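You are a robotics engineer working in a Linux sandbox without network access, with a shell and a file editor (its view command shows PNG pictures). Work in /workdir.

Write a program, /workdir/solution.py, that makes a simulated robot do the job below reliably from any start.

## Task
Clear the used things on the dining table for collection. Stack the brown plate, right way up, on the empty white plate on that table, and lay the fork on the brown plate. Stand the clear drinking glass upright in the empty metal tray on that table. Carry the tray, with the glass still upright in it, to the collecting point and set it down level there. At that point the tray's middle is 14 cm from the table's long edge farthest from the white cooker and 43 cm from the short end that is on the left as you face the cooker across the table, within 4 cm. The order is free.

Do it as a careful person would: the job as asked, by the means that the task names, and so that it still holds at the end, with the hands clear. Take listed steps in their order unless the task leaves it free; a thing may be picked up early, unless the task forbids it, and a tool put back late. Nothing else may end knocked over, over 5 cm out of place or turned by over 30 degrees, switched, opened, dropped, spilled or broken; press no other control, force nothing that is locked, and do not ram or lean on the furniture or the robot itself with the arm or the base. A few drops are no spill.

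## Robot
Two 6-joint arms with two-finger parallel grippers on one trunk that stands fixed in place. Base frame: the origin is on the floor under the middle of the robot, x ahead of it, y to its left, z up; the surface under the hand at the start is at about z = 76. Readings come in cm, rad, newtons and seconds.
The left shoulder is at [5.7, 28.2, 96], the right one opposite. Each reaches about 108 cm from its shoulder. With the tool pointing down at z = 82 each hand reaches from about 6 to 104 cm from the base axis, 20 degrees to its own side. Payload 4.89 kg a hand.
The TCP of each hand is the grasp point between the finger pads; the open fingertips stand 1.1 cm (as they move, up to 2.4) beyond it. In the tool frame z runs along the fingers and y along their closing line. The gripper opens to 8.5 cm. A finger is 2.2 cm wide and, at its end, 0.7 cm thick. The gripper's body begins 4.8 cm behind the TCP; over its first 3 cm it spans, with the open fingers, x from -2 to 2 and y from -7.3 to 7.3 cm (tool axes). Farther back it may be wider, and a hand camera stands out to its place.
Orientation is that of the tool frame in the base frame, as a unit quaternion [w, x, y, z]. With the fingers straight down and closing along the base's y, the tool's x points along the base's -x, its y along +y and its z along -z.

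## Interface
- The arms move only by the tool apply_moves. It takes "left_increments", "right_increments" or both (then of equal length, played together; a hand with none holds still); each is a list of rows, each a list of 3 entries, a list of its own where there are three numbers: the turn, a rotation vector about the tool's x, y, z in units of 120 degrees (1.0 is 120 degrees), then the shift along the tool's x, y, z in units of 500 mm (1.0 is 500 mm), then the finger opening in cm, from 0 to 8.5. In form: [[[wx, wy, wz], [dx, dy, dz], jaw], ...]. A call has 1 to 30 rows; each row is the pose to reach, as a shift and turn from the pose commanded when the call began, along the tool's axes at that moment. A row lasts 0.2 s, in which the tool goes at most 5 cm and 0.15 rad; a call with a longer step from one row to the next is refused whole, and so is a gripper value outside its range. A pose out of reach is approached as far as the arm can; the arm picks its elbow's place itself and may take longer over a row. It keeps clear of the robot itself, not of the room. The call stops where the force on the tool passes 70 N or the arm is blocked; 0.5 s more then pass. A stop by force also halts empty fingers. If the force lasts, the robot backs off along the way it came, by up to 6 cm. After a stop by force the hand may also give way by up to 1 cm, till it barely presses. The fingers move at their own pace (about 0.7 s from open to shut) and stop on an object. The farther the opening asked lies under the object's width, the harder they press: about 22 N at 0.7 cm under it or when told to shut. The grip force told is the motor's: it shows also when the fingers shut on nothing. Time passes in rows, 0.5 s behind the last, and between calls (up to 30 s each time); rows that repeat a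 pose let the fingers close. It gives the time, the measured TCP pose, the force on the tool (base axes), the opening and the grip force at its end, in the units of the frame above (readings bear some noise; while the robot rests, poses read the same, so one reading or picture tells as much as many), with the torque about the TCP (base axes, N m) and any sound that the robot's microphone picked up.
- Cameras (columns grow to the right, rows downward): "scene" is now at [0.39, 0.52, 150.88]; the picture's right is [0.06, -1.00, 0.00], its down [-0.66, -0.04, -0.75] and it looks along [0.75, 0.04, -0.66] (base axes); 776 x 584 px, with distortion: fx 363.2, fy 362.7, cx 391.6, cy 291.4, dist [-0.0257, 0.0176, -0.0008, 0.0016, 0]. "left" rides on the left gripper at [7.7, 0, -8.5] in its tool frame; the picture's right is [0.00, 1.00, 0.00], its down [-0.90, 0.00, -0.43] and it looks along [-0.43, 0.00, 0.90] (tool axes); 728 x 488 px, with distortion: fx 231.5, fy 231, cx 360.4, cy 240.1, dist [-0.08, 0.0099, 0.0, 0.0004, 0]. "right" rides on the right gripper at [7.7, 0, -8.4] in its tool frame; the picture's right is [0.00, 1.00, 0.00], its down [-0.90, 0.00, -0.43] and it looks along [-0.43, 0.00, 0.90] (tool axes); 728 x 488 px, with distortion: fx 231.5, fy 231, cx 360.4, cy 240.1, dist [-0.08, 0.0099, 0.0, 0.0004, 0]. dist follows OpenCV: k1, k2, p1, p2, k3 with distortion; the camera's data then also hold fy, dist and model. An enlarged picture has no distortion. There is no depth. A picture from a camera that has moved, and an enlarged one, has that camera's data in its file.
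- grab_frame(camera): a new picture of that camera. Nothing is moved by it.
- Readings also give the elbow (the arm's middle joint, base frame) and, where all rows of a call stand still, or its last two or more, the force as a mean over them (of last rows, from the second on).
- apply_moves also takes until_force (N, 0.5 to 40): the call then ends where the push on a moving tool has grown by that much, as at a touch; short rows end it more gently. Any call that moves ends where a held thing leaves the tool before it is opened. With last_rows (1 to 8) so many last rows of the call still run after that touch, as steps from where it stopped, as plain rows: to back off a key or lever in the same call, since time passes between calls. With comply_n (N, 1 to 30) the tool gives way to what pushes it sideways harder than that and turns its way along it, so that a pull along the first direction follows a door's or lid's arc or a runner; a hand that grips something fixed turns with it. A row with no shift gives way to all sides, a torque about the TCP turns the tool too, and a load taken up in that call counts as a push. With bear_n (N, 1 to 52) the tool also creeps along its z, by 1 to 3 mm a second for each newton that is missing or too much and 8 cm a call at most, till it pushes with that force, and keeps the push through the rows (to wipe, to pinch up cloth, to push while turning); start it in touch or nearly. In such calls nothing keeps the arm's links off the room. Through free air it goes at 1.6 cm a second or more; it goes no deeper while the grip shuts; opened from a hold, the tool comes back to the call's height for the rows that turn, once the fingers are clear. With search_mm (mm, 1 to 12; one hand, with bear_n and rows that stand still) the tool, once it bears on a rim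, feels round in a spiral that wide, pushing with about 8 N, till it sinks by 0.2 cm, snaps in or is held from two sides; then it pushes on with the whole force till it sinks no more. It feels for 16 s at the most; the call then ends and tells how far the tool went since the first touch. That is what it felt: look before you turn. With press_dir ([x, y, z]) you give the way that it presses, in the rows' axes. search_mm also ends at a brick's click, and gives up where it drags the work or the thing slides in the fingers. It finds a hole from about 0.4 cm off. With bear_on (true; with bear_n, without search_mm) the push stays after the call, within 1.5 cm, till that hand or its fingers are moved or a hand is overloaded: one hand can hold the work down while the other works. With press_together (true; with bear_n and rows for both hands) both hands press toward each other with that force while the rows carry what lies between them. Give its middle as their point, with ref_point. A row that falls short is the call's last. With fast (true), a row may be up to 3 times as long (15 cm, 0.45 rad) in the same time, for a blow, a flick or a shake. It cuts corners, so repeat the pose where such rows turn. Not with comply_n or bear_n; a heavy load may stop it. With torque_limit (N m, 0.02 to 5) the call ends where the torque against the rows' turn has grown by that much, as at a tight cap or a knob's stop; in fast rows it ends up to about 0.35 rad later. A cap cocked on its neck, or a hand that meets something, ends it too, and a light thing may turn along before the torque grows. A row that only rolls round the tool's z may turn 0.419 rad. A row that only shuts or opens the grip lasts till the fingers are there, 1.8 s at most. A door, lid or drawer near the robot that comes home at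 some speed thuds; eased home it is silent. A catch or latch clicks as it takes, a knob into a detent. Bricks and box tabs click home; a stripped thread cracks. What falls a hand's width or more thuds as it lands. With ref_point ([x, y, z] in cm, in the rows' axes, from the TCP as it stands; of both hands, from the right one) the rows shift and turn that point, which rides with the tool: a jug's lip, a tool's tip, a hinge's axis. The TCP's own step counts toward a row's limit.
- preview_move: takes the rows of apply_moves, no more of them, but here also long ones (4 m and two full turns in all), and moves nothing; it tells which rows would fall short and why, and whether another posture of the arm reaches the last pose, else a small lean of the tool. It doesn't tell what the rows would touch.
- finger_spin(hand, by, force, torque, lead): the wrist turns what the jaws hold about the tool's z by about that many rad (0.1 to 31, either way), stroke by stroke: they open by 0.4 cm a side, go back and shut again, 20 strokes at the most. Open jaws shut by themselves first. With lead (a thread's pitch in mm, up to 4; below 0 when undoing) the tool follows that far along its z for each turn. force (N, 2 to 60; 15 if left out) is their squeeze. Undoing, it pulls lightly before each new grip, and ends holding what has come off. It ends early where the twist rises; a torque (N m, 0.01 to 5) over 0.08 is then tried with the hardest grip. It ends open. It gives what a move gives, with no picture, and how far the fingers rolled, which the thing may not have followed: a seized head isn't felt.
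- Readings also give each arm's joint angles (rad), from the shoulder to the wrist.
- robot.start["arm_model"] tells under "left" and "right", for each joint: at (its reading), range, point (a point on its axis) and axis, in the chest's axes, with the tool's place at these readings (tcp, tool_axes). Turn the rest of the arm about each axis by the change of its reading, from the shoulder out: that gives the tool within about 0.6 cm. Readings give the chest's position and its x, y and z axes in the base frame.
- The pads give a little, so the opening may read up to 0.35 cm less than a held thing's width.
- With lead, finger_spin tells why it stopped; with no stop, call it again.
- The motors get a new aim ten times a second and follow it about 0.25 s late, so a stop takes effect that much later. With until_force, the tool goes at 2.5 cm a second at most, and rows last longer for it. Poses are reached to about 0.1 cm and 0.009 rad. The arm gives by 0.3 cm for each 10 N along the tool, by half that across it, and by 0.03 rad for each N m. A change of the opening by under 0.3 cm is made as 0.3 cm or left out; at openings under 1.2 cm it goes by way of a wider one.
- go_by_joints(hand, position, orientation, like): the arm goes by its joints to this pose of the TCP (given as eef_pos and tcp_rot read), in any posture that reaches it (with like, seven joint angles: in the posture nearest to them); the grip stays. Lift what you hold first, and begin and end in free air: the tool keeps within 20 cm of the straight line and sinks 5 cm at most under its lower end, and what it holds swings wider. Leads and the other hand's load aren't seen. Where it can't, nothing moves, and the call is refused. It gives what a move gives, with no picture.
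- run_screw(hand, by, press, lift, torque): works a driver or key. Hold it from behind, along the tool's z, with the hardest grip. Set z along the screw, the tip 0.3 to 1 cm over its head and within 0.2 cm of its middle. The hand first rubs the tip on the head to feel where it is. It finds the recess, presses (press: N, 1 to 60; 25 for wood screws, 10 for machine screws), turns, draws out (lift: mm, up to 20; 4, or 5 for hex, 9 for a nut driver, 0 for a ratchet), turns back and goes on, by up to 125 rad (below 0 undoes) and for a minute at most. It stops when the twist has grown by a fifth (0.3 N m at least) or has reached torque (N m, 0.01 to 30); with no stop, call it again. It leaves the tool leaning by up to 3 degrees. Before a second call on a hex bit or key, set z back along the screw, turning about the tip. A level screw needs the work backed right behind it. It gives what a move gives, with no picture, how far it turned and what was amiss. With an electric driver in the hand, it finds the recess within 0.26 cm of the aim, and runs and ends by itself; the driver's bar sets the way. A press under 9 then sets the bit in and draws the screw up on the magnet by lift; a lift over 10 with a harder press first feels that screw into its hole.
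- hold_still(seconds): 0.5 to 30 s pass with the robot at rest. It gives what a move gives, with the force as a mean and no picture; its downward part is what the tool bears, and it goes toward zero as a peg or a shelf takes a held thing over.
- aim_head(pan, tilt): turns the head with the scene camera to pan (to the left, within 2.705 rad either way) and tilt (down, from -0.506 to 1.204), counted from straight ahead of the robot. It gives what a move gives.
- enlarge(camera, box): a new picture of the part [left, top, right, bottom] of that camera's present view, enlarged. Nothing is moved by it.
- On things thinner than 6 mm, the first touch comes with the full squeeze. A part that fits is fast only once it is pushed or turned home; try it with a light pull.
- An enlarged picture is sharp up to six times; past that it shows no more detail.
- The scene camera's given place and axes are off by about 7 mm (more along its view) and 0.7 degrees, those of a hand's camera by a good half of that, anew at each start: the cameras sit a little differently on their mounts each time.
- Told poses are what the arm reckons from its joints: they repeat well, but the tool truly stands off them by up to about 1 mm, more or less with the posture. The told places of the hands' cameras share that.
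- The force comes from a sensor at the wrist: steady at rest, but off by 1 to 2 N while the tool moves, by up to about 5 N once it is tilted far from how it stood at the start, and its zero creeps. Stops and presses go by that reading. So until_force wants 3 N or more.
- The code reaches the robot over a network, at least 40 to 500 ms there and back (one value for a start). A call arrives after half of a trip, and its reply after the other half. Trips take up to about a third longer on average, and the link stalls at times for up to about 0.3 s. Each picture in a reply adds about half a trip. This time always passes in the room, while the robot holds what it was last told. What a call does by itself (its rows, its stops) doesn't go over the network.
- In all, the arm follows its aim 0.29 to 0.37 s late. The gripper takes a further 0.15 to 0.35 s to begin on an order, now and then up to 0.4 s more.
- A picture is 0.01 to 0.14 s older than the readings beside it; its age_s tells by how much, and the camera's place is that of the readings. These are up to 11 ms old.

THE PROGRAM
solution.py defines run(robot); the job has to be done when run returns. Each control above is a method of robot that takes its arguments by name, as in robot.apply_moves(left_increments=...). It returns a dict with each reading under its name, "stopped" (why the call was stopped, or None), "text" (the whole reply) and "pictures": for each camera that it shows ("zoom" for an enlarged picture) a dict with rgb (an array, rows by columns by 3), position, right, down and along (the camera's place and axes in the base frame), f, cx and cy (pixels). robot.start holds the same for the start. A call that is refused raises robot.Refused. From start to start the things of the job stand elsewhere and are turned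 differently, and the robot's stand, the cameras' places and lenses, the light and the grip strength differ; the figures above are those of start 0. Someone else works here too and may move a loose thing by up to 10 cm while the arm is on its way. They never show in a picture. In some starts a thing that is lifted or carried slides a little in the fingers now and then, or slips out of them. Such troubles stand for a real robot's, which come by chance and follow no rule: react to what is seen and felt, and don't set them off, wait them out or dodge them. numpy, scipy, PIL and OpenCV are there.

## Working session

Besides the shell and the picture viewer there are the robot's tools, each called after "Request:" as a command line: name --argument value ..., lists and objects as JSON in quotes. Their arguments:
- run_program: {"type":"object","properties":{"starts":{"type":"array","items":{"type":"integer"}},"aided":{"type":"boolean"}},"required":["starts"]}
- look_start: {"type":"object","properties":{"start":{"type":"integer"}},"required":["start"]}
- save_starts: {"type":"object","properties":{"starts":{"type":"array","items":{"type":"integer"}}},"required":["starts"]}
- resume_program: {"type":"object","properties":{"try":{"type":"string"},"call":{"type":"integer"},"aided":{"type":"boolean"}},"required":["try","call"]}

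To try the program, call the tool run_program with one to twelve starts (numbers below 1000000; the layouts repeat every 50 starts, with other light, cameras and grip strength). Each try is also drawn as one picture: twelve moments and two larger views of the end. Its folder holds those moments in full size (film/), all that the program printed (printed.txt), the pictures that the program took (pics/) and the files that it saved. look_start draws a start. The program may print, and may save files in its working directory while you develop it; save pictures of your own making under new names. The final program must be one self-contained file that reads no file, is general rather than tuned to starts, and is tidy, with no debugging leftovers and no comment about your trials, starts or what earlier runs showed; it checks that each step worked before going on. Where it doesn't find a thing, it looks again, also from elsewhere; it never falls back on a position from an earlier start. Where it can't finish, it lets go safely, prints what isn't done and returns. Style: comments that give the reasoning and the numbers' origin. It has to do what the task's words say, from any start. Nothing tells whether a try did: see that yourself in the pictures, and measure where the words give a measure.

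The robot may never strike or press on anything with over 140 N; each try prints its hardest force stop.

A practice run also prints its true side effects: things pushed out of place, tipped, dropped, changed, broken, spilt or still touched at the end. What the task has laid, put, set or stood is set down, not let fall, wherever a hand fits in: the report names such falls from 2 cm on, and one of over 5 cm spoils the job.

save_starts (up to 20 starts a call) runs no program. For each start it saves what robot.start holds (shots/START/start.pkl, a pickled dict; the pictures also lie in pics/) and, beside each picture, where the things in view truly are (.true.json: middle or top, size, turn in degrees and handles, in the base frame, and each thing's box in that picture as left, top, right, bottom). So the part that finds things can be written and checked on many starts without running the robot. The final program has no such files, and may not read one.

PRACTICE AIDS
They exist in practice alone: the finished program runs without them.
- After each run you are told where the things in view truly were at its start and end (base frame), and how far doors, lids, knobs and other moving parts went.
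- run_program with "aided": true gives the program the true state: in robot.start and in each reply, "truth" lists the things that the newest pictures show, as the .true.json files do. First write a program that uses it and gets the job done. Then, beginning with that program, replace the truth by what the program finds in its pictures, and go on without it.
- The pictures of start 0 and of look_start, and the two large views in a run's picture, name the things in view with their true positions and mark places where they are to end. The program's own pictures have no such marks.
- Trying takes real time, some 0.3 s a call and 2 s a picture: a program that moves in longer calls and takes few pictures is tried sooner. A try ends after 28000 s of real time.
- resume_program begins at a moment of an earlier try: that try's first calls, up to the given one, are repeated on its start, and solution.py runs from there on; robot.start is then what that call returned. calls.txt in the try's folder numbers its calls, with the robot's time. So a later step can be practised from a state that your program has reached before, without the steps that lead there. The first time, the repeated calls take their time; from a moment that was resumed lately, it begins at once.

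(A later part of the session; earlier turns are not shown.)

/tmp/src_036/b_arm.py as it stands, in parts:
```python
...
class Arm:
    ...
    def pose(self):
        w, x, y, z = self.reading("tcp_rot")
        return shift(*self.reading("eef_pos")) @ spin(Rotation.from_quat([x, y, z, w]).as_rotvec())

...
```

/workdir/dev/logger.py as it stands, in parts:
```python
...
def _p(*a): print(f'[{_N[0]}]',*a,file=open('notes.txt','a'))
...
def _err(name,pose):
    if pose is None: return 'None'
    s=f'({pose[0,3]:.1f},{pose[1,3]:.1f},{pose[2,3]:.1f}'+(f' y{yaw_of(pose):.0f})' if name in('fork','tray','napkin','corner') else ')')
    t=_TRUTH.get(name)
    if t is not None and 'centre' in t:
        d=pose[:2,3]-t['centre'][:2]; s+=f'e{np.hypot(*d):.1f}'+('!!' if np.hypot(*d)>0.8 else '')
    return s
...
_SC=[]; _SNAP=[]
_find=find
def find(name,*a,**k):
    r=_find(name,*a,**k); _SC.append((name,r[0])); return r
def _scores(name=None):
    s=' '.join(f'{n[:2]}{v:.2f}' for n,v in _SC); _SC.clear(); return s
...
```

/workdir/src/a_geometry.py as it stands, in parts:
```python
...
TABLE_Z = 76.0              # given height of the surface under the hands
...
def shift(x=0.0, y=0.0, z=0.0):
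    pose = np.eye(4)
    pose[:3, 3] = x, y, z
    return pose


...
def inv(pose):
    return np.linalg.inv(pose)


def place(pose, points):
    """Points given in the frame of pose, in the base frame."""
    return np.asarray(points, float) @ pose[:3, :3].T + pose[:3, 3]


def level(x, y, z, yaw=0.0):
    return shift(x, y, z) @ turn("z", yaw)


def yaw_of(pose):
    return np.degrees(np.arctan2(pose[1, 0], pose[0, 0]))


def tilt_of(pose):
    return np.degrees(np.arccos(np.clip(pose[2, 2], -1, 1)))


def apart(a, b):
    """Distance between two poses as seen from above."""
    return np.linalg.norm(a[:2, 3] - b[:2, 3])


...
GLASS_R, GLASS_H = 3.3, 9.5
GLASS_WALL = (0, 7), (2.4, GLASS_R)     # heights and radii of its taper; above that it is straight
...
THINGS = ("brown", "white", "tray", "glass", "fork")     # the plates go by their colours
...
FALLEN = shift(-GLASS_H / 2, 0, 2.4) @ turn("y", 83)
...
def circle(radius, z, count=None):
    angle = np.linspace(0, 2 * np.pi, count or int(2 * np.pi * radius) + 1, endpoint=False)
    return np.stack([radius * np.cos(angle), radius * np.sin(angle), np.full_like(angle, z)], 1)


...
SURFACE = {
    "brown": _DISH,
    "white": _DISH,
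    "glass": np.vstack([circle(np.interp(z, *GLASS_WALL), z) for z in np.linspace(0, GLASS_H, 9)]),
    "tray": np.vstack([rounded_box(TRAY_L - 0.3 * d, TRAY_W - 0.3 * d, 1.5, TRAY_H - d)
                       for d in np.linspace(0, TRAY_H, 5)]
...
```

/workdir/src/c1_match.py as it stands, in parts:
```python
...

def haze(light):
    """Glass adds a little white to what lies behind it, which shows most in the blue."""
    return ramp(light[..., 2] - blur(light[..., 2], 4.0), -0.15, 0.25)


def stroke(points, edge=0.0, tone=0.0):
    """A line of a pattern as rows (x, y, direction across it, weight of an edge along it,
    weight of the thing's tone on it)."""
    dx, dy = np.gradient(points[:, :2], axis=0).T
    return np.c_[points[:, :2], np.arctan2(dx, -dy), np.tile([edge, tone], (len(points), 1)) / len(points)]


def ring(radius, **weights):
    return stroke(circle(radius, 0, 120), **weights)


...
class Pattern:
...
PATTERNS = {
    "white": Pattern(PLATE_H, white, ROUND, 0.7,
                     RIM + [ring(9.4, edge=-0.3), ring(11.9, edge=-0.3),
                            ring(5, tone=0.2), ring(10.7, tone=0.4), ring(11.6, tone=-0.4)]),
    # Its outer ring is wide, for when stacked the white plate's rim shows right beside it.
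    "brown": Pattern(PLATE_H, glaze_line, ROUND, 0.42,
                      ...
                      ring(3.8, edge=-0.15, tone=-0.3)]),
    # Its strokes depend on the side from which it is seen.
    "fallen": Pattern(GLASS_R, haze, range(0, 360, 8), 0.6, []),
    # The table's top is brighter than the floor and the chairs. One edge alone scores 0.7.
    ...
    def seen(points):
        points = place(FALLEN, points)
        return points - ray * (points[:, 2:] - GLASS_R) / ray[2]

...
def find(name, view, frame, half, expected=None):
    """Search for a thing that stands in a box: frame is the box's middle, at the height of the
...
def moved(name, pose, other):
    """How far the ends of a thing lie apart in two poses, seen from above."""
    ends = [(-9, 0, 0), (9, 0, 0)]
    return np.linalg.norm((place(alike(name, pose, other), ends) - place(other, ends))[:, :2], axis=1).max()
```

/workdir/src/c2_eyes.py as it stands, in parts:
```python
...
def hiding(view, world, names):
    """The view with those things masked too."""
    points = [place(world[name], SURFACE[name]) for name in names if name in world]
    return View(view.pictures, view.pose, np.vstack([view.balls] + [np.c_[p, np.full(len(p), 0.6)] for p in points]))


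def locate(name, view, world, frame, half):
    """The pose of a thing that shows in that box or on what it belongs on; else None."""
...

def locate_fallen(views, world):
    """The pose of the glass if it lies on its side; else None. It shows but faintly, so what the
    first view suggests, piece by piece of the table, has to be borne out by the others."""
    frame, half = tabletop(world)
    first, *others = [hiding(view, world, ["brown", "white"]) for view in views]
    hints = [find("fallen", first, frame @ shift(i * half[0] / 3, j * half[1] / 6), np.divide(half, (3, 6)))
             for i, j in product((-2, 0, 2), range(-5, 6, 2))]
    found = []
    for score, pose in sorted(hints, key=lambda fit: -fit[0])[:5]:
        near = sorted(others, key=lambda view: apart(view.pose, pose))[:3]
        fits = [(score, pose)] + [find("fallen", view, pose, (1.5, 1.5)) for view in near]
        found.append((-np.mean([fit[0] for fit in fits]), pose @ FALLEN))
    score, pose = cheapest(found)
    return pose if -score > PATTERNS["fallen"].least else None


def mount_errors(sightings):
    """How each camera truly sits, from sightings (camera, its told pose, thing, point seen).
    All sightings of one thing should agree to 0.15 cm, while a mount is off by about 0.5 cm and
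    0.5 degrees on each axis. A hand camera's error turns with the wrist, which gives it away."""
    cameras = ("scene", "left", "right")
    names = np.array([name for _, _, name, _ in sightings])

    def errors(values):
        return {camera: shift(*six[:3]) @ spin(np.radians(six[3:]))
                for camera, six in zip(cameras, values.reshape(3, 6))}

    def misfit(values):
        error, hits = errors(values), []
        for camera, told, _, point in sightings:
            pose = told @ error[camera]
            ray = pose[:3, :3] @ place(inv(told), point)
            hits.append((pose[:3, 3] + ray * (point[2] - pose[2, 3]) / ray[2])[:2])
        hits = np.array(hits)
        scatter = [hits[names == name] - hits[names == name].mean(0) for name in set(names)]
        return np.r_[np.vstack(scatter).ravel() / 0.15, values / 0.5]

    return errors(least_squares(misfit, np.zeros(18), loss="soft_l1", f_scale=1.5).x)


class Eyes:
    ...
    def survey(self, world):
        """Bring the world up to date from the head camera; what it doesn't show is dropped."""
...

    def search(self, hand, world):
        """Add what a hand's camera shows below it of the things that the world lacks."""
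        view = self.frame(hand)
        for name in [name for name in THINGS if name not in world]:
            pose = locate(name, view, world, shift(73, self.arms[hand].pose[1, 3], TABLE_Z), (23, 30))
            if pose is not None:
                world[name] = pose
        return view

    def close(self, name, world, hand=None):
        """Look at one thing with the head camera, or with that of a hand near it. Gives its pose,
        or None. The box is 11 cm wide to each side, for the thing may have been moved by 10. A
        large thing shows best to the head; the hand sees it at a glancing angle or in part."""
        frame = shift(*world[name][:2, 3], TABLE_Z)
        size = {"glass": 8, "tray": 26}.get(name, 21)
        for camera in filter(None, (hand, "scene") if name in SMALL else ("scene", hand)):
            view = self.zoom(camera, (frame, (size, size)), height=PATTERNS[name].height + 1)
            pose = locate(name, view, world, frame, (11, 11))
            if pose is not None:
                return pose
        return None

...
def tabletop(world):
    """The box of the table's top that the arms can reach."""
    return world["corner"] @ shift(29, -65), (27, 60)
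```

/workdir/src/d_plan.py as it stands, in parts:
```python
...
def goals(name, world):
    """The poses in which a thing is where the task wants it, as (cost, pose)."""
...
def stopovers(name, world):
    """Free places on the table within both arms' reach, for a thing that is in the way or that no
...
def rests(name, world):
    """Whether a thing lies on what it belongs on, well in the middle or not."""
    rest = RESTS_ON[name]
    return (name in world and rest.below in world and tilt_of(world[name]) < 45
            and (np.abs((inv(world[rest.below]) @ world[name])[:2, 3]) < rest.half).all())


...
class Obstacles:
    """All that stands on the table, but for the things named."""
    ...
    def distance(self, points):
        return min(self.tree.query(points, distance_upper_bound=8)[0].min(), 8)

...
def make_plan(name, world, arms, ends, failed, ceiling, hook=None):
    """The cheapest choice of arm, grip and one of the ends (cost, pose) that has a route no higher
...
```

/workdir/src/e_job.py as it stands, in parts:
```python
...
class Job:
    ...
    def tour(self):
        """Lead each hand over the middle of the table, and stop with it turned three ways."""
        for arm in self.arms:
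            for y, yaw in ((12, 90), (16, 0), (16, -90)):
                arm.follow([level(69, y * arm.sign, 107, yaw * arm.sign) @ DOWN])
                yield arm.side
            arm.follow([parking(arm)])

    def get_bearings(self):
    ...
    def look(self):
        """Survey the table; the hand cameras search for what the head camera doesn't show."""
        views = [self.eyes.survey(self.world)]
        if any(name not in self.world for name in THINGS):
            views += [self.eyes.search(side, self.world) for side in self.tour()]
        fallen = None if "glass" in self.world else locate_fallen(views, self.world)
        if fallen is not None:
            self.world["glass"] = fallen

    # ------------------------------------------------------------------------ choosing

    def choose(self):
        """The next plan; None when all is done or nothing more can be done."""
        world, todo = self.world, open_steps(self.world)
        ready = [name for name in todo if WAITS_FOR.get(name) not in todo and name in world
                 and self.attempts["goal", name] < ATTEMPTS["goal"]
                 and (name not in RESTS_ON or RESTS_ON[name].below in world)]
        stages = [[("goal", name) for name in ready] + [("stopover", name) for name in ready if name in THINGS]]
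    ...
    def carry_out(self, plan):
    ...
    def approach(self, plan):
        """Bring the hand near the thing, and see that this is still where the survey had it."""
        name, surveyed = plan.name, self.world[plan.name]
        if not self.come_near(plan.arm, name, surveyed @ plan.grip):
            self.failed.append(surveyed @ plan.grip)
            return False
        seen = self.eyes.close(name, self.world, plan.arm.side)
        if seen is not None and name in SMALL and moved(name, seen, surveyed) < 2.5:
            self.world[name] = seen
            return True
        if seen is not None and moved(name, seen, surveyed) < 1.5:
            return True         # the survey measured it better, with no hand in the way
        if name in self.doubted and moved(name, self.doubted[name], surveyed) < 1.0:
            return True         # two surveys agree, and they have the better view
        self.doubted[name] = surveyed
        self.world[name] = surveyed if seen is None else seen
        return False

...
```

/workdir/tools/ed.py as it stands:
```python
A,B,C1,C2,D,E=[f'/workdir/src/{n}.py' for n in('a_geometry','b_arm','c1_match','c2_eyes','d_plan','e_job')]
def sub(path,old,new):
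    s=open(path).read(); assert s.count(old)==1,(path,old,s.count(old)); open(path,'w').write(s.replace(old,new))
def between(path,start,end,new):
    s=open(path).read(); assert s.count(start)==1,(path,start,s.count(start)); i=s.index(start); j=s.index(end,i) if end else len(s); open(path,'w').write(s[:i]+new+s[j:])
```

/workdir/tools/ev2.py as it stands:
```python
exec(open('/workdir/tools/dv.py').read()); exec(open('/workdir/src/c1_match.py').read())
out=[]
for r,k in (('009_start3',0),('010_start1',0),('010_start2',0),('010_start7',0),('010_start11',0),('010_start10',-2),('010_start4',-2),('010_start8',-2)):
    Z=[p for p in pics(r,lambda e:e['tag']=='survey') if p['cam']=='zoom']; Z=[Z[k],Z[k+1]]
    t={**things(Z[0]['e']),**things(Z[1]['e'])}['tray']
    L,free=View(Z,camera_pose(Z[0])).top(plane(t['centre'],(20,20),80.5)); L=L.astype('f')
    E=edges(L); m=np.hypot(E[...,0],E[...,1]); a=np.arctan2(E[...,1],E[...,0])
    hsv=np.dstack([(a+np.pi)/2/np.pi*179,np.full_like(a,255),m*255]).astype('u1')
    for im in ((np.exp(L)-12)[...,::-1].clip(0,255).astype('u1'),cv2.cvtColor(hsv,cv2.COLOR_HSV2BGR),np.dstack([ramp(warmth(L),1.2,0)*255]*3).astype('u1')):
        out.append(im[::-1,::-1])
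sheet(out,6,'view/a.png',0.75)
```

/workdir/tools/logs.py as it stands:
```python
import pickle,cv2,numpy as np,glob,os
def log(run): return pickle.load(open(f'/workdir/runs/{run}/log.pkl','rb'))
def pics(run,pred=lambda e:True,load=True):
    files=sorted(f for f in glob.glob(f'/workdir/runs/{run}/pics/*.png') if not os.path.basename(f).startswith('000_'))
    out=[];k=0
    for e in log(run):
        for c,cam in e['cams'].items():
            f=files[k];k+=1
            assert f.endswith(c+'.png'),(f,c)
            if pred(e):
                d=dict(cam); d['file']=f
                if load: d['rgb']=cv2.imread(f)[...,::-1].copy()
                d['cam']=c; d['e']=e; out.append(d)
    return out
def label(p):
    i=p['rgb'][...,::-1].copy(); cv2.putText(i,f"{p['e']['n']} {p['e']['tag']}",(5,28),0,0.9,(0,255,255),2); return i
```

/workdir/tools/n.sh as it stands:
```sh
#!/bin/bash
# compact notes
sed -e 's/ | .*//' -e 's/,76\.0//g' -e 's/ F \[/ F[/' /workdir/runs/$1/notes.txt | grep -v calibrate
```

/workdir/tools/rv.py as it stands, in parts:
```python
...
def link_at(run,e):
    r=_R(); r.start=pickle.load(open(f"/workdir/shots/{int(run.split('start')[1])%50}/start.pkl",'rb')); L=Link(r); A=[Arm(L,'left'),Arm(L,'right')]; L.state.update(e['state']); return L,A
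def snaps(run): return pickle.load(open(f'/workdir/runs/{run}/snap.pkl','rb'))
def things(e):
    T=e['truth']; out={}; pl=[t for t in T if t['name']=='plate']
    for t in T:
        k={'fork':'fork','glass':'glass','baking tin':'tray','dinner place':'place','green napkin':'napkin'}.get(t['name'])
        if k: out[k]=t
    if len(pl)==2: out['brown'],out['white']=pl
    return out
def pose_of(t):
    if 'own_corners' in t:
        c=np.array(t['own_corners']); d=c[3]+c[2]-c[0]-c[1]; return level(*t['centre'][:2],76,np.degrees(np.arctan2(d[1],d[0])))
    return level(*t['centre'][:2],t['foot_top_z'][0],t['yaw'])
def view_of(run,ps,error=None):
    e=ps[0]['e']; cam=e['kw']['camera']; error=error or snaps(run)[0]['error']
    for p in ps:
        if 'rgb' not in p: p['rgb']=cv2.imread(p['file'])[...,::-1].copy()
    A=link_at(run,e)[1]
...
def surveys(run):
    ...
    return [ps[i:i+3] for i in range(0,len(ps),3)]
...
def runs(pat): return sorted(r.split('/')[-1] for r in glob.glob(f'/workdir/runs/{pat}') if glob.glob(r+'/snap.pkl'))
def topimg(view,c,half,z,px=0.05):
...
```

```bash
cd /workdir; for s in 300 303 306 310; do echo == $s; tools/n.sh 037_start$s | sed -E 's/ (brown|white|fork|napkin|tray)\([^)]*\)e[0-9.]*!?!?//g' | grep -v "SEARCH.*None" | cut -c1-190; done
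```

```text
== 300
[23] corner (48.0,65.3 y-0) co1.16
[28] SURVEY 10s glass(87.4,4.5)e0.6
[28] no lay plan
[28] LAY [ 74.8 -23.7  76.4] yaw 158
[32]   close glass (82.4,11.3)e0.5 moved 8.5 gl0.41 gl0.06 gl0.62 gl0.00
[32]   approach FAILED
[38] SURVEY 10s glass(82.6,11.1)e0.6
[38] PLAN goal glass right lean 15 to (77.6,-23.3) turn 0 2s
[41]   close glass (81.9,11.3)e0.2 moved 0.7 gl0.88 gl0.00
[43]   take True gap 6.55 F[0.2, 0.2, -0.2] short 0.12
[46]   sunk 0.0 true 0.1
[47]   close tray (77.6,-23.3 y4)e0.2 moved 0.0 tr0.99
[49]   sunk 0.0 true 0.1
[50]   close tray (77.5,-23.3 y4)e0.2 moved 0.0 tr1.09
[50]   carry True gap 6.55 F[-0.2, 0.6, -1.2] h6.0
[52]   set_down True gap 6.55 F[0.3, 0.7, 0.5] dz 0.07
[56] TRUE {'name': 'glass', 'centre': [77.5, -23.4, 84.1], 'size': [6.8, 6.5, 9.5], 'yaw': -110.0, 'tilt': 0, 'foot_top_z': [79.3, 88.9]}
[60] SURVEY 9s glass(78.0,-23.8,76.4)e0.6
== 303
[23] corner (48.2,59.7 y0) co1.34
[28] SURVEY 9s glass(80.8,-10.4)e0.1
[28] LAY [73.2 -9.1 76. ] yaw -146
[32]   close glass None  gl0.41 gl0.15 gl0.33 gl0.00
[32]   approach FAILED
[38] SURVEY 10s glass(80.8,-10.4)e0.1
[38] PLAN goal glass right lean 15 to (73.0,-28.7) turn -0 2s
[41]   close glass (80.8,-10.2)e0.3 moved 0.1 gl1.03 gl0.21
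[43]   take True gap 6.76 F[0.2, 0.3, 1.3] short 0.10
[44]   STOP stopped in row 7 (right hand): the held thing left the tool; the commanded pose is now the measured one
[45]   carry FAILED gap 0.00 F[0.0, 1.2, 1.4] h6.1
[48] TRUE {'name': 'glass', 'centre': [80.8, -10.5, 80.7], 'size': [6.8, 6.5, 9.5], 'yaw': 90.0, 'tilt': 0, 'foot_top_z': [76.0, 85.5]}
[52] SURVEY 10s glass(81.0,-10.2)e0.2
[52] PLAN goal glass right lean 15 to (73.0,-28.7) turn -0 2s
[55]   close glass (80.9,-10.0)e0.3 moved 0.1 gl1.03 gl0.22
[57]   take True gap 6.51 F[-0.1, 0.4, 1.1] short 0.05
[60]   sunk 0.0 true 0.0
[61]   close tray (72.9,-28.8 y14)e0.2 moved 0.1 tr1.01
[63]   sunk 0.0 true 0.0
[64]   close tray (73.0,-28.7 y14)e0.3 moved 0.0 tr0.98
[64]   carry True gap 6.51 F[0.3, 0.8, -0.2] h6.1
[66]   set_down True gap 6.51 F[0.2, 1.0, 1.7] dz 0.03
[70] TRUE {'name': 'glass', 'centre': [73.2, -28.9, 82.8], 'size': [6.8, 6.5, 9.5], 'yaw': 80.0, 'tilt': 0, 'foot_top_z': [78.0, 87.5]}
[74] SURVEY 9s glass(73.2,-28.7,76.4)e0.3
[74] LAY [ 76.1 -29.7  76.4] yaw -68
[78]   close glass None  gl0.29 gl0.32 gl0.37 gl0.36
[78]   approach FAILED
[84] SURVEY 9s glass(73.2,-28.7,76.4)e0.3
== 306
[23] corner (53.1,65.1 y0) co1.31
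[28] SURVEY 10s glass(85.8,-4.0)e0.1
[28] LAY [88.1 -2.2 76. ] yaw 163
[31]   close glass (86.3,-4.0)e0.5 moved 0.5 gl0.53 gl0.00
[33]   take True gap 6.44 F[0.5, -0.3, 0.0] short 0.07
[37]   sunk 0.0 true 3.3
[39]   sunk 0.0 true 3.6
[39]   carry True gap 6.44 F[0.5, 0.2, -2.9] h4.7
[41]   set_down True gap 6.44 F[0.5, -0.2, -0.3] dz -0.33
[49] SURVEY 9s glassNone
[63] FALLEN (87.9,-2.8)e0.3 yaw 163 [87.7, -3.0, 79.0] 84 17s 0.88 0.73 0.90 0.88 0.72 0.90 0.72 0.69 0.81 0.59 0.63 0.47 0.00 0.59 0.57
[63] PLAN goal glass right lean 53 to (68.9,-27.5) turn -94 2s
[67]   close glass None  fa0.88 fa0.55 fa0.48 fa0.40 fa0.64 fa0.72 fa0.90 fa0.99 fa1.26 fa0.62 fa0.54 fa0.67 fa0.79 fa1.03 fa1.27 fa0.64 fa0.66 fa0.74 fa0.88 fa0.73 fa0.90 fa0.88 fa0.72 fa0.
[67]   approach FAILED
[69] TRUE {'name': 'glass', 'centre': [87.7, -3.0, 79.0], 'size': [6.8, 6.5, 9.5], 'yaw': -107.0, 'tilt': 84, 'foot_top_z': [75.3, 82.7]}
[73] SURVEY 9s glassNone
[87] FALLEN (87.9,-3.1)e0.2 yaw 161 [87.7, -3.0, 79.0] 84 17s 0.96 0.67 0.89 0.94 0.70 0.89 0.72 0.68 0.83 0.59 0.63 0.62 0.00 0.60 0.58
[87] PLAN goal glass right lean 53 to (68.9,-27.5) turn -93 1s
[91]   close glass None  fa0.88 fa0.55 fa0.50 fa0.46 fa0.64 fa0.74 fa0.88 fa0.98 fa1.27 fa0.66 fa0.55 fa0.66 fa0.80 fa1.04 fa1.25 fa0.64 fa0.71 fa0.74 fa0.96 fa0.67 fa0.89 fa0.94 fa0.70 fa0.
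[93]   take True gap 6.80 F[0.5, -0.9, -1.9] short 0.09
[96]   sunk 0.0 true 1.6
[97]   close tray (68.9,-27.5 y24)e0.1 moved 0.0 tr1.21
[99]   sunk 0.0 true 0.1
[100]   close tray (68.9,-27.5 y24)e0.1 moved 0.0 tr1.14
[100]   carry True gap 6.77 F[1.4, -1.2, -1.7] h6.4
[102]   set_down True gap 6.77 F[1.2, -1.2, 0.0] dz 0.16
[106] TRUE {'name': 'glass', 'centre': [68.8, -27.7, 82.7], 'size': [6.8, 6.5, 9.5], 'yaw': 139.0, 'tilt': 1, 'foot_top_z': [77.9, 87.5]}
[110] SURVEY 9s glass(68.8,-27.7,76.4)e0.1
[110] LAY [ 66.2 -27.5  76.4] yaw 147
[113]   close glass (69.5,-27.5,76.4)e0.6 moved 0.7 gl0.45 gl0.66
[115]   take True gap 6.44 F[1.0, -1.3, -0.2] short 0.09
[118]   sunk 0.0 true 3.3
[120]   sunk 0.0 true 3.3
[120]   carry True gap 6.44 F[0.7, 0.0, -3.3] h4.7
[122]   set_down True gap 6.44 F[0.4, -0.2, -2.6] dz 0.23
[130] SURVEY 9s glass(57.2,-23.1)e9.9!!
[130] PLAN goal glass right lean 15 to (68.9,-27.5) turn 2 2s
[134]   close glass (57.0,-22.8)e10.1!! moved 0.3 gl0.32 gl0.23 gl0.56 gl0.14
[136]   take FAILED gap 0.00 F[0.6, -0.1, 0.2] short 0.04
[139] TRUE {'name': 'glass', 'centre': [66.0, -27.5, 79.4], 'size': [6.8, 6.5, 9.5], 'yaw': -123.0, 'tilt': 84, 'foot_top_z': [75.7, 83.1]}
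[143] SURVEY 9s glass(57.1,-23.1)e9.9!!
[143] PLAN goal glass right lean 15 to (68.9,-27.5) turn 17 2s
[147]   close glass (57.1,-22.8)e10.0!! moved 0.2 gl0.35 gl0.28 gl0.79 gl0.25
[149]   take FAILED gap 0.00 F[-0.5, 0.0, 0.2] short 0.03
[152] TRUE {'name': 'glass', 'centre': [66.0, -27.5, 79.4], 'size': [6.8, 6.5, 9.5], 'yaw': -123.0, 'tilt': 84, 'foot_top_z': [75.7, 83.1]}
[156] SURVEY 10s glass(57.1,-23.1)e9.9!!
[156] PLAN goal glass right lean 15 to (68.9,-27.5) turn 2 2s
[160]   close glass (57.0,-22.8)e10.2!! moved 0.3 gl0.31 gl0.23 gl0.56 gl0.14
[162]   take FAILED gap 0.00 F[0.4, -0.1, 0.1] short 0.05
[165] TRUE {'name': 'glass', 'centre': [66.0, -27.5, 79.4], 'size': [6.8, 6.5, 9.5], 'yaw': -123.0, 'tilt': 84, 'foot_top_z': [75.7, 83.1]}
[169] SURVEY 10s glass(57.2,-23.1)e9.9!!
[169] PLAN goal glass right lean 15 to (68.9,-27.5) turn 17 2s
[173]   close glass (57.1,-22.8)e10.0!! moved 0.3 gl0.34 gl0.29 gl0.79 gl0.26
[175]   take FAILED gap 0.00 F[-0.4, -0.2, 0.3] short 0.04
[178] TRUE {'name': 'glass', 'centre': [66.0, -27.5, 79.4], 'size': [6.8, 6.5, 9.5], 'yaw': -123.0, 'tilt': 84, 'foot_top_z': [75.7, 83.1]}
== 310
[23] corner (43.2,59.9 y-0) co1.05
[28] SURVEY 10s glass(76.4,-9.9)e0.1
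[28] LAY [70.5  1.3 76. ] yaw -31
[32]   close glass None  gl0.37 gl0.00 gl0.23 gl0.00
[32]   approach FAILED
[38] SURVEY 9s glass(76.4,-9.9)e0.1
[38] PLAN goal glass right lean 15 to (56.5,-33.2) turn 0 2s
[41]   close glass (76.4,-9.9)e0.1 moved 0.0 gl0.75 gl0.00
[43]   take True gap 6.62 F[-0.4, 0.3, -0.1] short 0.06
[46]   sunk 0.0 true 0.0
[47]   close tray (56.5,-33.2 y70)e0.1 moved 0.0 tr1.08
[49]   sunk 0.0 true 0.1
[50]   close tray (56.4,-33.1 y69)e0.1 moved 0.3 tr0.94
[50]   carry True gap 6.62 F[-0.8, 0.5, -1.2] h6.1
[52]   set_down True gap 6.62 F[-0.1, -0.3, -0.3] dz 0.08
[56] TRUE {'name': 'glass', 'centre': [56.5, -33.1, 82.8], 'size': [6.8, 6.5, 9.5], 'yaw': -152.0, 'tilt': 0, 'foot_top_z': [78.0, 87.5]}
[60] SURVEY 10s glass(56.6,-33.3,76.4)e0.1
[60] LAY [ 55.6 -32.2  76.4] yaw 46
[63]   close glass (56.6,-33.3,76.4)e0.1 moved 0.1 gl0.43 gl0.86
[65]   take True gap 6.62 F[-0.2, 0.2, -0.2] short 0.03
[68]   sunk 0.0 true 4.5
[70]   sunk 0.0 true 4.5
[70]   carry True gap 6.62 F[-1.4, 0.8, -1.1] h4.7
[72]   set_down True gap 6.62 F[-1.8, 0.7, 1.2] dz 0.09
[80] SURVEY 10s glassNone
[94] FALLEN (55.5,-32.1)e0.3 yaw 48 [55.3, -31.8, 79.4] 84 17s 0.80 0.83 0.93 0.00 0.59 0.56 0.00 0.59 0.55 0.71 0.75 0.75 0.00 0.84 0.28
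[94] PLAN goal glass right lean 53 to (56.5,-33.2) turn -86 1s
[98]   close glass None  fa0.85 fa1.06 fa0.55 fa0.61 fa0.42 fa0.76 fa0.83 fa0.82 fa0.52 fa0.47 fa0.41 fa0.75 fa0.76 fa0.75 fa0.53 fa0.60 fa0.48 fa0.75 fa0.80 fa0.83 fa0.93 fa0.00 fa0.59 fa0.
[98]   approach FAILED
[100] TRUE {'name': 'glass', 'centre': [55.3, -31.8, 79.4], 'size': [6.8, 6.5, 9.5], 'yaw': -61.0, 'tilt': 84, 'foot_top_z': [74.7, 84.1]}
[104] SURVEY 10s glassNone
[118] FALLEN (55.5,-32.1)e0.3 yaw 48 [55.3, -31.8, 79.4] 84 16s 0.80 0.85 0.96 0.00 0.56 0.61 0.00 0.59 0.60 0.71 0.73 0.78 0.00 0.78 0.02
[118] PLAN goal glass right lean 53 to (56.5,-33.2) turn -86 1s
[122]   close glass None  fa0.86 fa1.06 fa0.55 fa0.62 fa0.37 fa0.74 fa0.83 fa0.83 fa0.52 fa0.46 fa0.44 fa0.76 fa0.77 fa0.75 fa0.54 fa0.55 fa0.51 fa0.77 fa0.80 fa0.85 fa0.96 fa0.00 fa0.56 fa0
[124]   take True gap 6.84 F[-1.5, 1.5, 0.2] short 0.03
[127]   sunk 0.0 true 3.7
[128]   close tray (56.3,-33.0 y69)e0.2 moved 0.4 tr0.67
[129]   STOP stopped in row 8 (right hand): the held thing left the tool; the commanded pose is now the measured one
[129]   carry FAILED gap 5.15 F[-1.6, 0.2, 0.5] h4.4
[130]   carry FAILED gap 0.00 F[-1.0, 0.3, 0.9] h4.7
[133] TRUE {'name': 'glass', 'centre': [55.4, -32.0, 81.5], 'size': [6.8, 6.5, 9.5], 'yaw': -63.0, 'tilt': 84, 'foot_top_z': [76.7, 86.2]}
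[137] SURVEY 10s glassNone
[151] FALLEN (59.2,-35.8)e0.4 yaw 27 [58.9, -35.5, 79.5] 83 16s 0.00 0.55 0.55 0.00 0.58 0.54 0.00 0.84 0.23 0.00 0.69 0.71 0.63 0.48 0.66
[151]  plan goal glass none 0s
[151]  plan stopover glass none 0s
[151]  plan goal glass none 0s
```

```bash
cd /workdir && cat > tools/fallen.py <<'E'
import sys,re; sys.path.insert(0,'/workdir/tools')
import rv
from rv import *
def cases(pats=('036_start245','037*','038*','039*')):
    out=[]
    for pat in pats:
      for run in runs(pat):
        P=pics(run,lambda e:e['tag'] and (e['tag']=='survey' and e['control']=='enlarge' or e['tag'].startswith('search')),load=False)
        i=0; seen=set()
        while i<len(P):
            sv=P[i:i+3]; i+=3; hs=[]
            while i<len(P) and P[i]['e']['tag']!='survey': hs.append(P[i]); i+=1
            T={}
            for p in sv: T.update(things(p['e']))
            g=T.get('glass')
            if g and g['tilt']>45 and tuple(np.round(g['centre'])) not in seen:
                seen.add(tuple(np.round(g['centre'])))
                w=dict(snaps(run)[0]['world'])
                for k in('brown','white','tray','fork'):
                    if k in T: w[k]=pose_of(T[k])
                out.append((run,sv[0]['e']['n'],g,w,[view_of(run,sv)]+[view_of(run,[h]) for h in hs]))
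    return out
if __name__=='__main__':
    rows=[]
    for run,n,g,w,V in cases():
        print(run,n,g['centre'],len(V))
        frame,half=tabletop(w); first,*others=[hiding(v,w,['brown','white']) for v in V]
        hints=sorted([find('fallen',first,frame@shift(i*half[0]/3,j*half[1]/6),np.divide(half,(3,6))) for i,j in product((-2,0,2),range(-5,6,2))],key=lambda f:-f[0])
        for s,p in hints[:6]:
            near=sorted(others,key=lambda v:apart(v.pose,p))[:3]
            print('   %.2f'%s,np.round(p[:2,3],1),round(yaw_of(p)),'TRUE' if np.hypot(*(p[:2,3]-g['centre'][:2]))<1.2 else '    ',['%.2f'%find('fallen',v,p,(1.5,1.5))[0] for v in near])
        c=g['centre'][:2]; near=sorted(V[1:],key=lambda v:np.hypot(*(v.pose[:2,3]-c)))[:3]
        ims=[topimg(v,c,9,79.3,0.06) for v in [V[0]]+near]; ims+=[ims[0]*0]*(4-len(ims)); rows.append(np.hstack(ims))
    cv2.imwrite('/workdir/view/a.png',np.vstack(rows[-5:]))
E
python3 tools/fallen.py
```

```text
036_start245 149 [82.0, 9.8, 79.0] 7
   1.04 [82.7  9.9] 2 TRUE ['0.67', '0.47', '0.87']
   0.91 [101.1 -56.2] 106      ['0.00', '0.74', '0.00']
   0.81 [ 60.9 -46.2] 94      ['0.13', '0.66', '0.92']
   0.80 [ 63.  -36.8] -2      ['1.08', '0.73', '0.75']
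   0.78 [ 75.  -41.1] 133      ['0.70', '0.47', '0.60']
   0.78 [55.7 59.2] -14      ['0.00', '0.67', '0.87']
037_start306 47 [87.7, -3.0, 79.0] 7
   1.27 [87.9 -2.8] 163 TRUE ['0.88', '0.73', '0.90']
   1.26 [87.9 -3.1] 161 TRUE ['0.88', '0.72', '0.90']
   1.03 [109.  -33.8] 153      ['0.72', '0.69', '0.80']
   0.99 [ 83.4 -24.5] 107      ['0.59', '0.63', '0.47']
   0.90 [ 71.3 -53.6] 177      ['0.00', '0.59', '0.57']
   0.88 [ 70.8 -53.7] 177      ['0.00', '0.58', '0.57']
037_start306 128 [66.0, -27.5, 79.4] 1
   1.06 [ 66.5 -27.7] 147 TRUE []
   1.04 [109.  -33.7] 153      []
   0.99 [ 83.4 -24.4] 108      []
   0.90 [ 71.7 -53.5] 177      []
   0.89 [ 70.9 -53.7] 177      []
   0.81 [106.  -51.4] 128      []
037_start310 78 [55.3, -31.8, 79.4] 7
   1.06 [ 55.5 -32.1] 48 TRUE ['0.80', '0.83', '0.93']
   0.85 [ 61.1 -59. ] 176      ['0.00', '0.59', '0.56']
   0.83 [ 62.  -58.8] 176      ['0.00', '0.59', '0.55']
   0.82 [ 64.2 -41.8] -104      ['0.71', '0.75', '0.75']
   0.76 [ 94.6 -58.3] 96      ['0.00', '0.87', '0.16']
   0.76 [46.1 53.8] -13      ['0.00', '0.56', '0.90']
037_start310 135 [58.9, -35.5, 79.5] 7
   0.86 [ 61.2 -58.9] 176      ['0.00', '0.55', '0.55']
   0.83 [ 62.  -58.7] 176      ['0.00', '0.58', '0.54']
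   0.77 [ 94.9 -57.8] 103      ['0.00', '0.85', '0.41']
   0.77 [67.8 53.6] -169      ['0.00', '0.69', '0.71']
   0.76 [ 59.2 -35.8] 27 TRUE ['0.63', '0.48', '0.66']
   0.76 [ 99.3 -39.2] 149      ['0.71', '0.15', '0.71']
```

View /workdir/view/a.png

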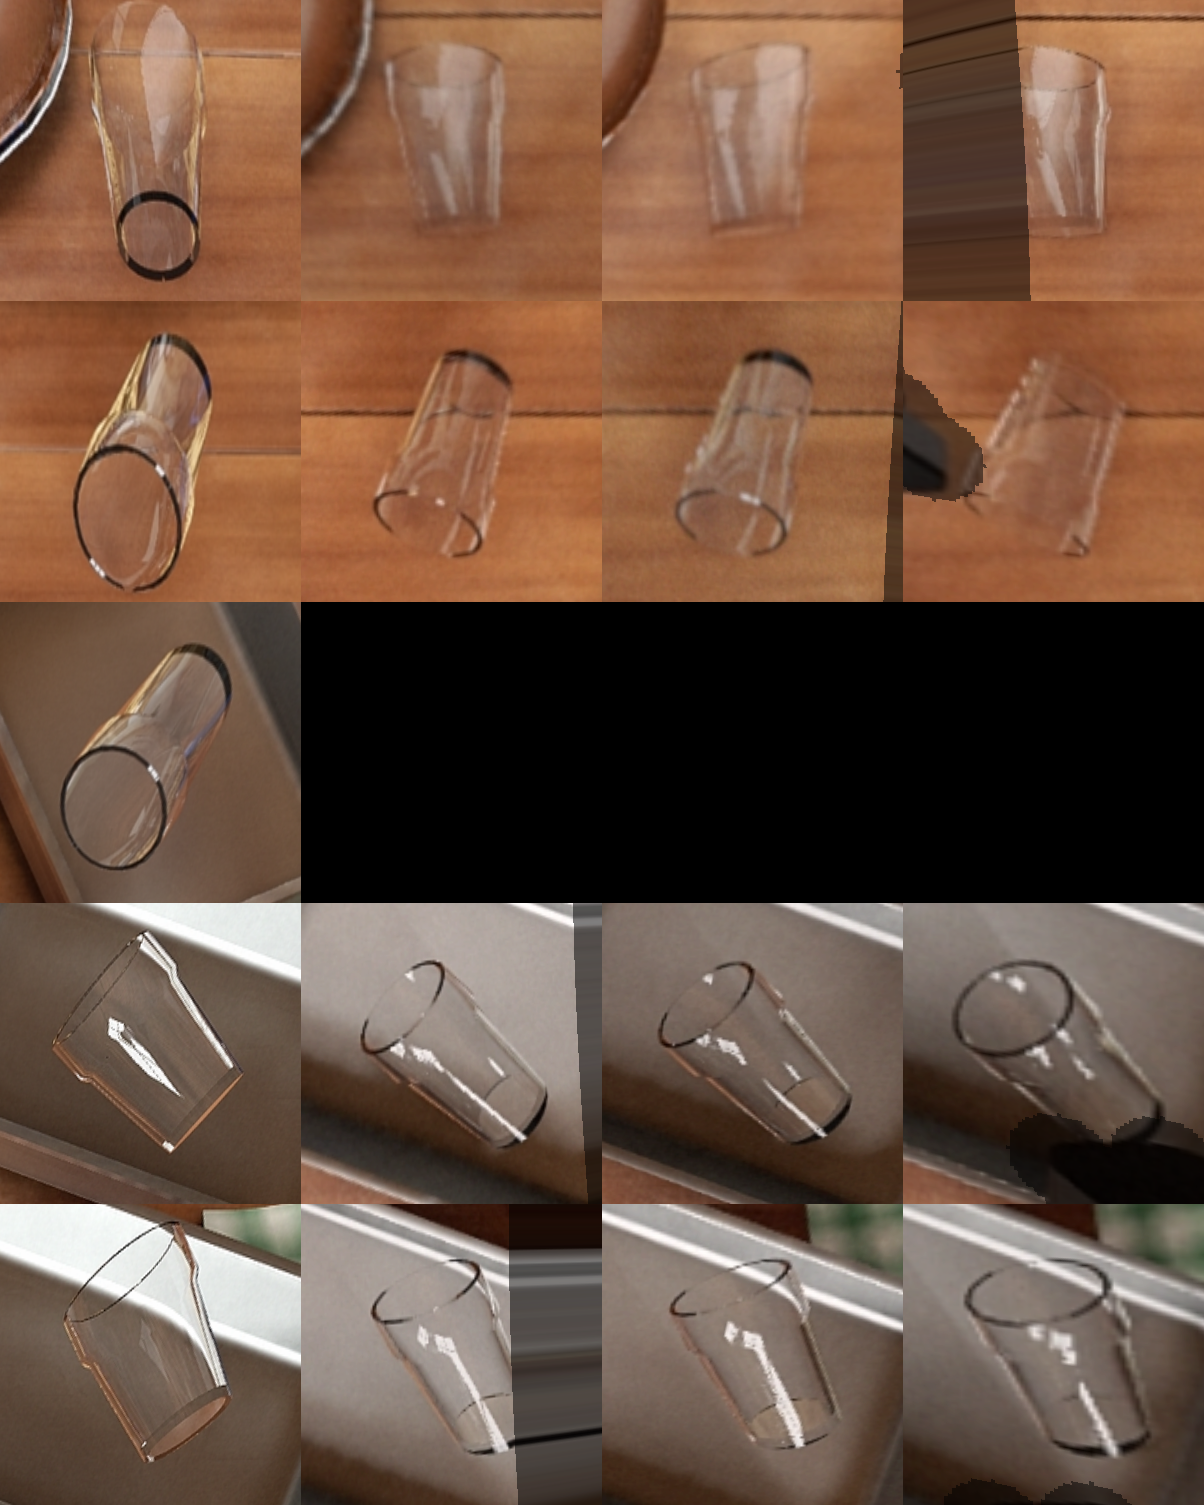

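```bash
cd /workdir && cat > /tmp/ev.py <<'E'
import sys,re; sys.path.insert(0,'/workdir/tools')
import rv
from fallen import *
from multiprocessing import Pool
def make(side_e,out_e,ring_e,ring_t,far_e,nb):
  def fallen_glass(ray):
    def seen(points):
        points = place(FALLEN, points)
        return points - ray * (points[:, 2:] - GLASS_R) / ray[2]
    along = ray @ FALLEN[:3, :3]
    across = np.cross(along, [0, 0, 1]); across /= np.linalg.norm(across)
    z = np.linspace(0, GLASS_H, 40)[:, None]
    sides = [stroke(seen(z * [0, 0, 1] + sign * (np.interp(z, *GLASS_WALL) + grown) * across), edge)
             for sign in (-1, 1) for grown, edge in ((-0.1, side_e), (0.7, -out_e))]
    rim,foot=(3.2,GLASS_H),(2.25,0)
    near,far=(rim,foot) if along[2]<0 else (foot,rim)
    return sides+[stroke(seen(circle(*near,80)),ring_e,ring_t),stroke(seen(circle(*far,80)),far_e),stroke(seen(circle(near[0]+0.6,near[1]+0.5*np.sign(near[1]-1),80)),-nb*ring_e,-nb*ring_t)]
  return fallen_glass
C=cases(); U=[]
for run in runs('03[56]*')[::3]:
    for sv in surveys(run)[:1]+surveys(run)[-1:]:
        T={}
        for p in sv: T.update(things(p['e']))
        if 'glass' in T and T['glass']['tilt']<5: U.append((view_of(run,sv),T['glass']['centre']))
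def one(par):
    rv.fallen_glass=make(*par); rv.PATTERNS['fallen']=Pattern(GLASS_R,dark_line,range(0,360,8),0.6,[])
    tr=[];fa=[]
    for run,n,g,w,V in C:
        frame,half=tabletop(w)
        hints=sorted([find('fallen',V[0],frame@shift(i*half[0]/3,j*half[1]/6),np.divide(half,(3,6))) for i,j in product((-2,0,2),range(-5,6,2))],key=lambda f:-f[0])
        t=[h for h in hints if np.hypot(*(h[1][:2,3]-g['centre'][:2]))<1.2]; f=[h for h in hints if np.hypot(*(h[1][:2,3]-g['centre'][:2]))>=1.2]
        tr.append('%.2f(%.0f)'%(t[0][0],yaw_of(t[0][1])) if t else '-'); fa.append('%.2f(%.0f,%.0f)'%(f[0][0],*f[0][1][:2,3]))
    up=[find('fallen',v,shift(c[0]+3,c[1],76),(8,8))[0] for v,c in U]
    return f"{par}\n  true {tr}\n  false {fa}\n  upright {np.round(sorted(up)[::-1],2)[:8]}"
with Pool(2) as P:
    for o in P.imap(one,[(.3,.3,.3,.3,.2,.7),(.25,.25,.3,.5,.15,1),(.3,.3,.5,.2,.3,1),(.2,.2,.4,.4,.3,.5)]): print(o,flush=True)
E
time python3 /tmp/ev.py
```

```text
(0.3, 0.3, 0.3, 0.3, 0.2, 0.7)
  true ['0.80(4)', '0.92(161)', '0.89(148)', '0.72(48)', '0.70(29)']
  false ['0.50(103,-24)', '0.56(106,-41)', '0.55(106,-41)', '0.48(74,-62)', '0.50(74,-61)']
  upright [0.78 0.77 0.75 0.75 0.74 0.74 0.74 0.73]
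(0.25, 0.25, 0.3, 0.5, 0.15, 1)
  true ['0.78(4)', '0.92(161)', '0.91(148)', '0.65(48)', '0.67(28)']
  false ['0.39(103,-24)', '0.49(106,-41)', '0.48(106,-41)', '0.51(64,-8)', '0.44(74,-61)']
  upright [0.76 0.76 0.75 0.75 0.74 0.74 0.72 0.65]
(0.3, 0.3, 0.5, 0.2, 0.3, 1)
  true ['0.82(5)', '1.01(161)', '0.97(147)', '0.92(48)', '0.82(29)']
  false ['0.50(84,27)', '0.76(106,-41)', '0.75(106,-41)', '0.60(93,-26)', '0.57(93,-26)']
  upright [0.89 0.88 0.87 0.85 0.85 0.83 0.83 0.83]
(0.2, 0.2, 0.4, 0.4, 0.3, 0.5)
  true ['0.87(4)', '0.96(161)', '0.97(148)', '0.69(49)', '0.68(28)']
  false ['0.43(102,-40)', '0.60(106,-41)', '0.60(106,-41)', '0.52(59,-15)', '0.50(59,-15)']
  upright [0.79 0.79 0.78 0.77 0.76 0.76 0.76 0.67]
real	2m15.268s
user	4m16.058s
sys	0m3.903s
```

```bash
cd /workdir && python3 - <<'E'
s=open('/tmp/ev.py').read()
i=s.index('def one(par)')
s=s[:i]+'''
rv.fallen_glass=make(.3,.3,.3,.3,.2,.7)
for turns in(range(0,360,8),range(96,265,8)):
    rv.PATTERNS['fallen']=Pattern(GLASS_R,dark_line,turns,0.6,[])
    print([ '%.2f(%.0f)'%(s,yaw_of(p)) for s,p in [find('fallen',v,shift(c[0]+5,c[1],76),(11,11)) for v,c in U]])
for run,n,g,w,V in C:
    s,p=find('glass',V[0],shift(g['centre'][0]-5,g['centre'][1],76),(11,11)); print('%.2f'%s,np.round(p[:2,3]))
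'''
open('/tmp/ev2.py','w').write(s)
E
python3 /tmp/ev2.py
```

```text
['0.64(3)', '0.74(23)', '0.61(-0)', '0.72(18)', '0.68(-7)', '0.74(21)', '0.63(5)', '0.78(23)', '0.74(5)', '0.75(19)', '0.65(-4)', '0.76(22)', '0.60(-3)', '0.70(-7)', '0.76(16)']
['0.37(-166)', '0.47(-143)', '0.39(-168)', '0.45(-160)', '0.46(161)', '0.45(-145)', '0.42(180)', '0.48(-160)', '0.49(-174)', '0.45(103)', '0.48(172)', '0.49(103)', '0.34(167)', '0.38(162)', '0.47(-151)']
0.22 [69.  9.]
0.43 [77. -2.]
0.54 [ 57. -23.]
0.21 [ 50. -30.]
0.23 [ 52. -33.]
```

```bash
cd /workdir && python3 - <<'E'
import sys; sys.path.insert(0,'tools')
from ed import *
between(C1,'def haze(','def stroke(','')
sub(C1,'''    # Its strokes depend on the side from which it is seen.
    "fallen": Pattern(GLASS_R, haze, range(0, 360, 8), 0.6, []),''','''    # The glass on its side. Its strokes depend on the way it is seen: fallen_glass draws them.
    "fallen": Pattern(GLASS_R, dark_line, range(0, 360, 8), 0.6, []),''')
between(C1,'def fallen_glass(','def find(','''def fallen_glass(ray):
    """The strokes of a glass that lies, as seen along that ray: its sides and its two ends, of
    which the one that faces the camera is a dark ring."""
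    def seen(points, **weights):
        points = place(FALLEN, points)
        return stroke(points - ray * (points[:, 2:] - GLASS_R) / ray[2], **weights)

    def end(z, grown=0.0):
        return circle(np.interp(z, *GLASS_WALL) + grown - 0.1, z, 80)

    x, y, along = ray @ FALLEN[:3, :3]
    near, far, outward = (GLASS_H, 0, 0.5) if along < 0 else (0, GLASS_H, -0.5)
    z = np.linspace(0, GLASS_H, 40)[:, None]
    across = np.array([-y, x, 0]) / np.hypot(x, y)
    return ([seen(z * [0, 0, 1] + side * (np.interp(z, *GLASS_WALL) + grown) * across, edge=edge)
             for side in (-1, 1) for grown, edge in ((-0.1, 0.3), (0.7, -0.3))]
            + [seen(end(near), edge=0.3, tone=0.3), seen(end(near + outward, 0.6), edge=-0.2, tone=-0.2),
               seen(end(far), edge=0.2)])


''')
between(C2,'def locate_fallen(','def mount_errors(','''def check_fallen(view, world, last):
    """For a glass that isn't where it last was: see if it lies within 24 cm of there. Seen aslant,
    the mouth of a lying glass passes for an upright one's rim, and an upright glass for one
    that lies with its mouth away; so the find whose mouth faces the camera is believed."""
    fits = [find("fallen", view, shift(*last[:2, 3] + offset, TABLE_Z), (8, 8))
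            for offset in product((-16, 0, 16), repeat=2)]
    score, pose = max(fits, key=lambda fit: fit[0])
    faces = (inv(pose) @ view.pose)[0, 3] > 0
    if score > PATTERNS["fallen"].least and (faces or "glass" not in world):
        world["glass"] = pose @ FALLEN


''')
between(C2,'''    def search(self''','''    def close(self''','''    def search(self, hand, world):
        """Add what a hand's camera shows below it of the things that the world lacks."""
        missing = [name for name in THINGS if name not in world]
        view = self.frame(hand) if missing else None
        for name in missing:
            pose = locate(name, view, world, shift(73, self.arms[hand].pose[1, 3], TABLE_Z), (23, 30))
            if pose is not None:
                world[name] = pose

''')
between(E,'''        views = [self.eyes.survey''','''    # ------------------------------------------------------------------------ choosing''','''        world, last = self.world, self.world.get("glass")
        view = self.eyes.survey(world)
        if any(name not in world for name in THINGS):
            for side in self.tour():
                self.eyes.search(side, world)
        if last is not None and ("glass" not in world or moved("glass", world["glass"], last) > 2.5):
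            check_fallen(view, world, last)

''')
sub(E,'''        seen = self.eyes.close(name, self.world, plan.arm.side)
''','''        if not upright(surveyed):
            return True         # a lying glass shows well enough only to the survey
        seen = self.eyes.close(name, self.world, plan.arm.side)
''')
sub(D,'tilt_of(world[name]) < 45','upright(world[name])')
between(A,'def tilt_of(','def apart(','''def upright(pose):
    return pose[2, 2] > 0.7


''')
E
grep -n "tilt_of" src/* dev/logger.py
cat > dev/x_fallen.py <<'E'


_lf=check_fallen
def check_fallen(view,world,last):
    _SC.clear(); t=time.process_time(); _lf(view,world,last); r=world.get('glass')
    _p('FALLEN',None if r is None else 'upright' if upright(r) else _err('glass',r@inv(FALLEN))+f' yaw {yaw_of(r@inv(FALLEN)):.0f}',_TRUTH['glass']['centre'],_TRUTH['glass']['tilt'],f'{time.process_time()-t:.0f}s',_scores())
def run(robot):
    job=Job(robot); job.get_bearings(); w=job.world
    rng=np.random.default_rng(int(1e4*abs(robot.start['left_eef_pos'][0]+robot.start['right_eef_pos'][1])))
    job.look()
    for trial in range(3):
        taken=Obstacles(w,without=['glass']); plan=None
        for _ in range(200):
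            if trial==2: f=w['tray']@level(rng.uniform(-4,4),rng.uniform(-2,2),0.4,rng.uniform(0,360))
            else:
                f=w['corner']@level(rng.uniform(12,40),rng.uniform(-85,-40),0,rng.uniform(0,360))
                if taken.distance(place(f@FALLEN,SURFACE['glass']))<2.5: continue
            plan=make_plan('glass',w,job.arms,[(0,f@FALLEN)],[],12)
            if plan: break
        if not plan: _p('no lay plan'); continue
        _p('LAY',np.round(f[:3,3],1),f'yaw {yaw_of(f):.0f}')
        cg=job.check_goal; job.check_goal=lambda p:None; job.doubted['glass']=w['glass']
        job.carry_out(plan); job.check_goal=cg; job.doubted.clear()
        w['glass']=shift(*(f[:2,3]+rng.uniform(-9,9,2)),80)
        for _ in range(4):
            job.look()
            if rests('glass',w) or 'glass' not in w: break
            plan=job.plan('goal','glass',w,7) or job.plan('stopover','glass',w,7) or job.plan('goal','glass',w,30)
            if not plan: break
            job.carry_out(plan)
        job.attempts.clear()
        if 'glass' not in w or not upright(w['glass']): break
E
python3 - <<'E'
import sys; sys.path.insert(0,'/workdir/tools')
from fallen import *
rng=np.random.default_rng(0)
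for run,n,g,w,V in cases():
    w.pop('glass',None); check_fallen(V[0],w,shift(*(g['centre'][:2]+rng.uniform(-9,9,2)),80)); p=w['glass']@inv(FALLEN); print(np.round(p[:2,3]-g['centre'][:2],1),round(yaw_of(p)))
# how often a lying glass has a plan
run,n,g,w,V=cases()[0]; L,A=link_at(run,log(run)[n]); ok=[]
for i in range(40):
    f=w['corner']@level(rng.uniform(12,40),rng.uniform(-85,-40),0,rng.uniform(0,360))
    if Obstacles(w,without=['glass']).distance(place(f@FALLEN,SURFACE['glass']))<0.3: continue
    w['glass']=f@FALLEN
    p=make_plan('glass',w,A,goals('glass',w),[],7) or make_plan('glass',w,A,stopovers('glass',w),[],7)
    print(np.round(f[:2,3]),round(yaw_of(f)),p and p.arm.side,'room %.1f'%Obstacles(w,without=['glass']).distance(place(f@FALLEN,SURFACE['glass'])))
E
```

```text
[0.8 0. ] 5
[0.1 0.1] 164
[ 0.3 -0.1] 150
[ 0.3 -0.2] 48
[ 0.5 -0.4] 28
[66. 13.] 63 left room 8.0
[89.  4.] 108 left room 5.3
[83.  9.] -139 left room 2.2
[76. 25.] -7 None room 0.6
[84.  9.] -112 left room 2.4
[71.  8.] 30 left room 8.0
[69.  0.] -74 right room 1.1
[73. 10.] 72 left room 7.0
[91. -4.] 38 None room 1.4
[91.  2.] 153 left room 6.9
[78. 14.] 179 left room 1.9
[80. 15.] 149 left room 1.5
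[85. 12.] -25 None room 1.2
[68. 13.] -26 right room 8.0
[77. 22.] 14 None room 0.4
[85.  8.] 10 None room 3.5
[77. 23.] -158 None room 0.3
```

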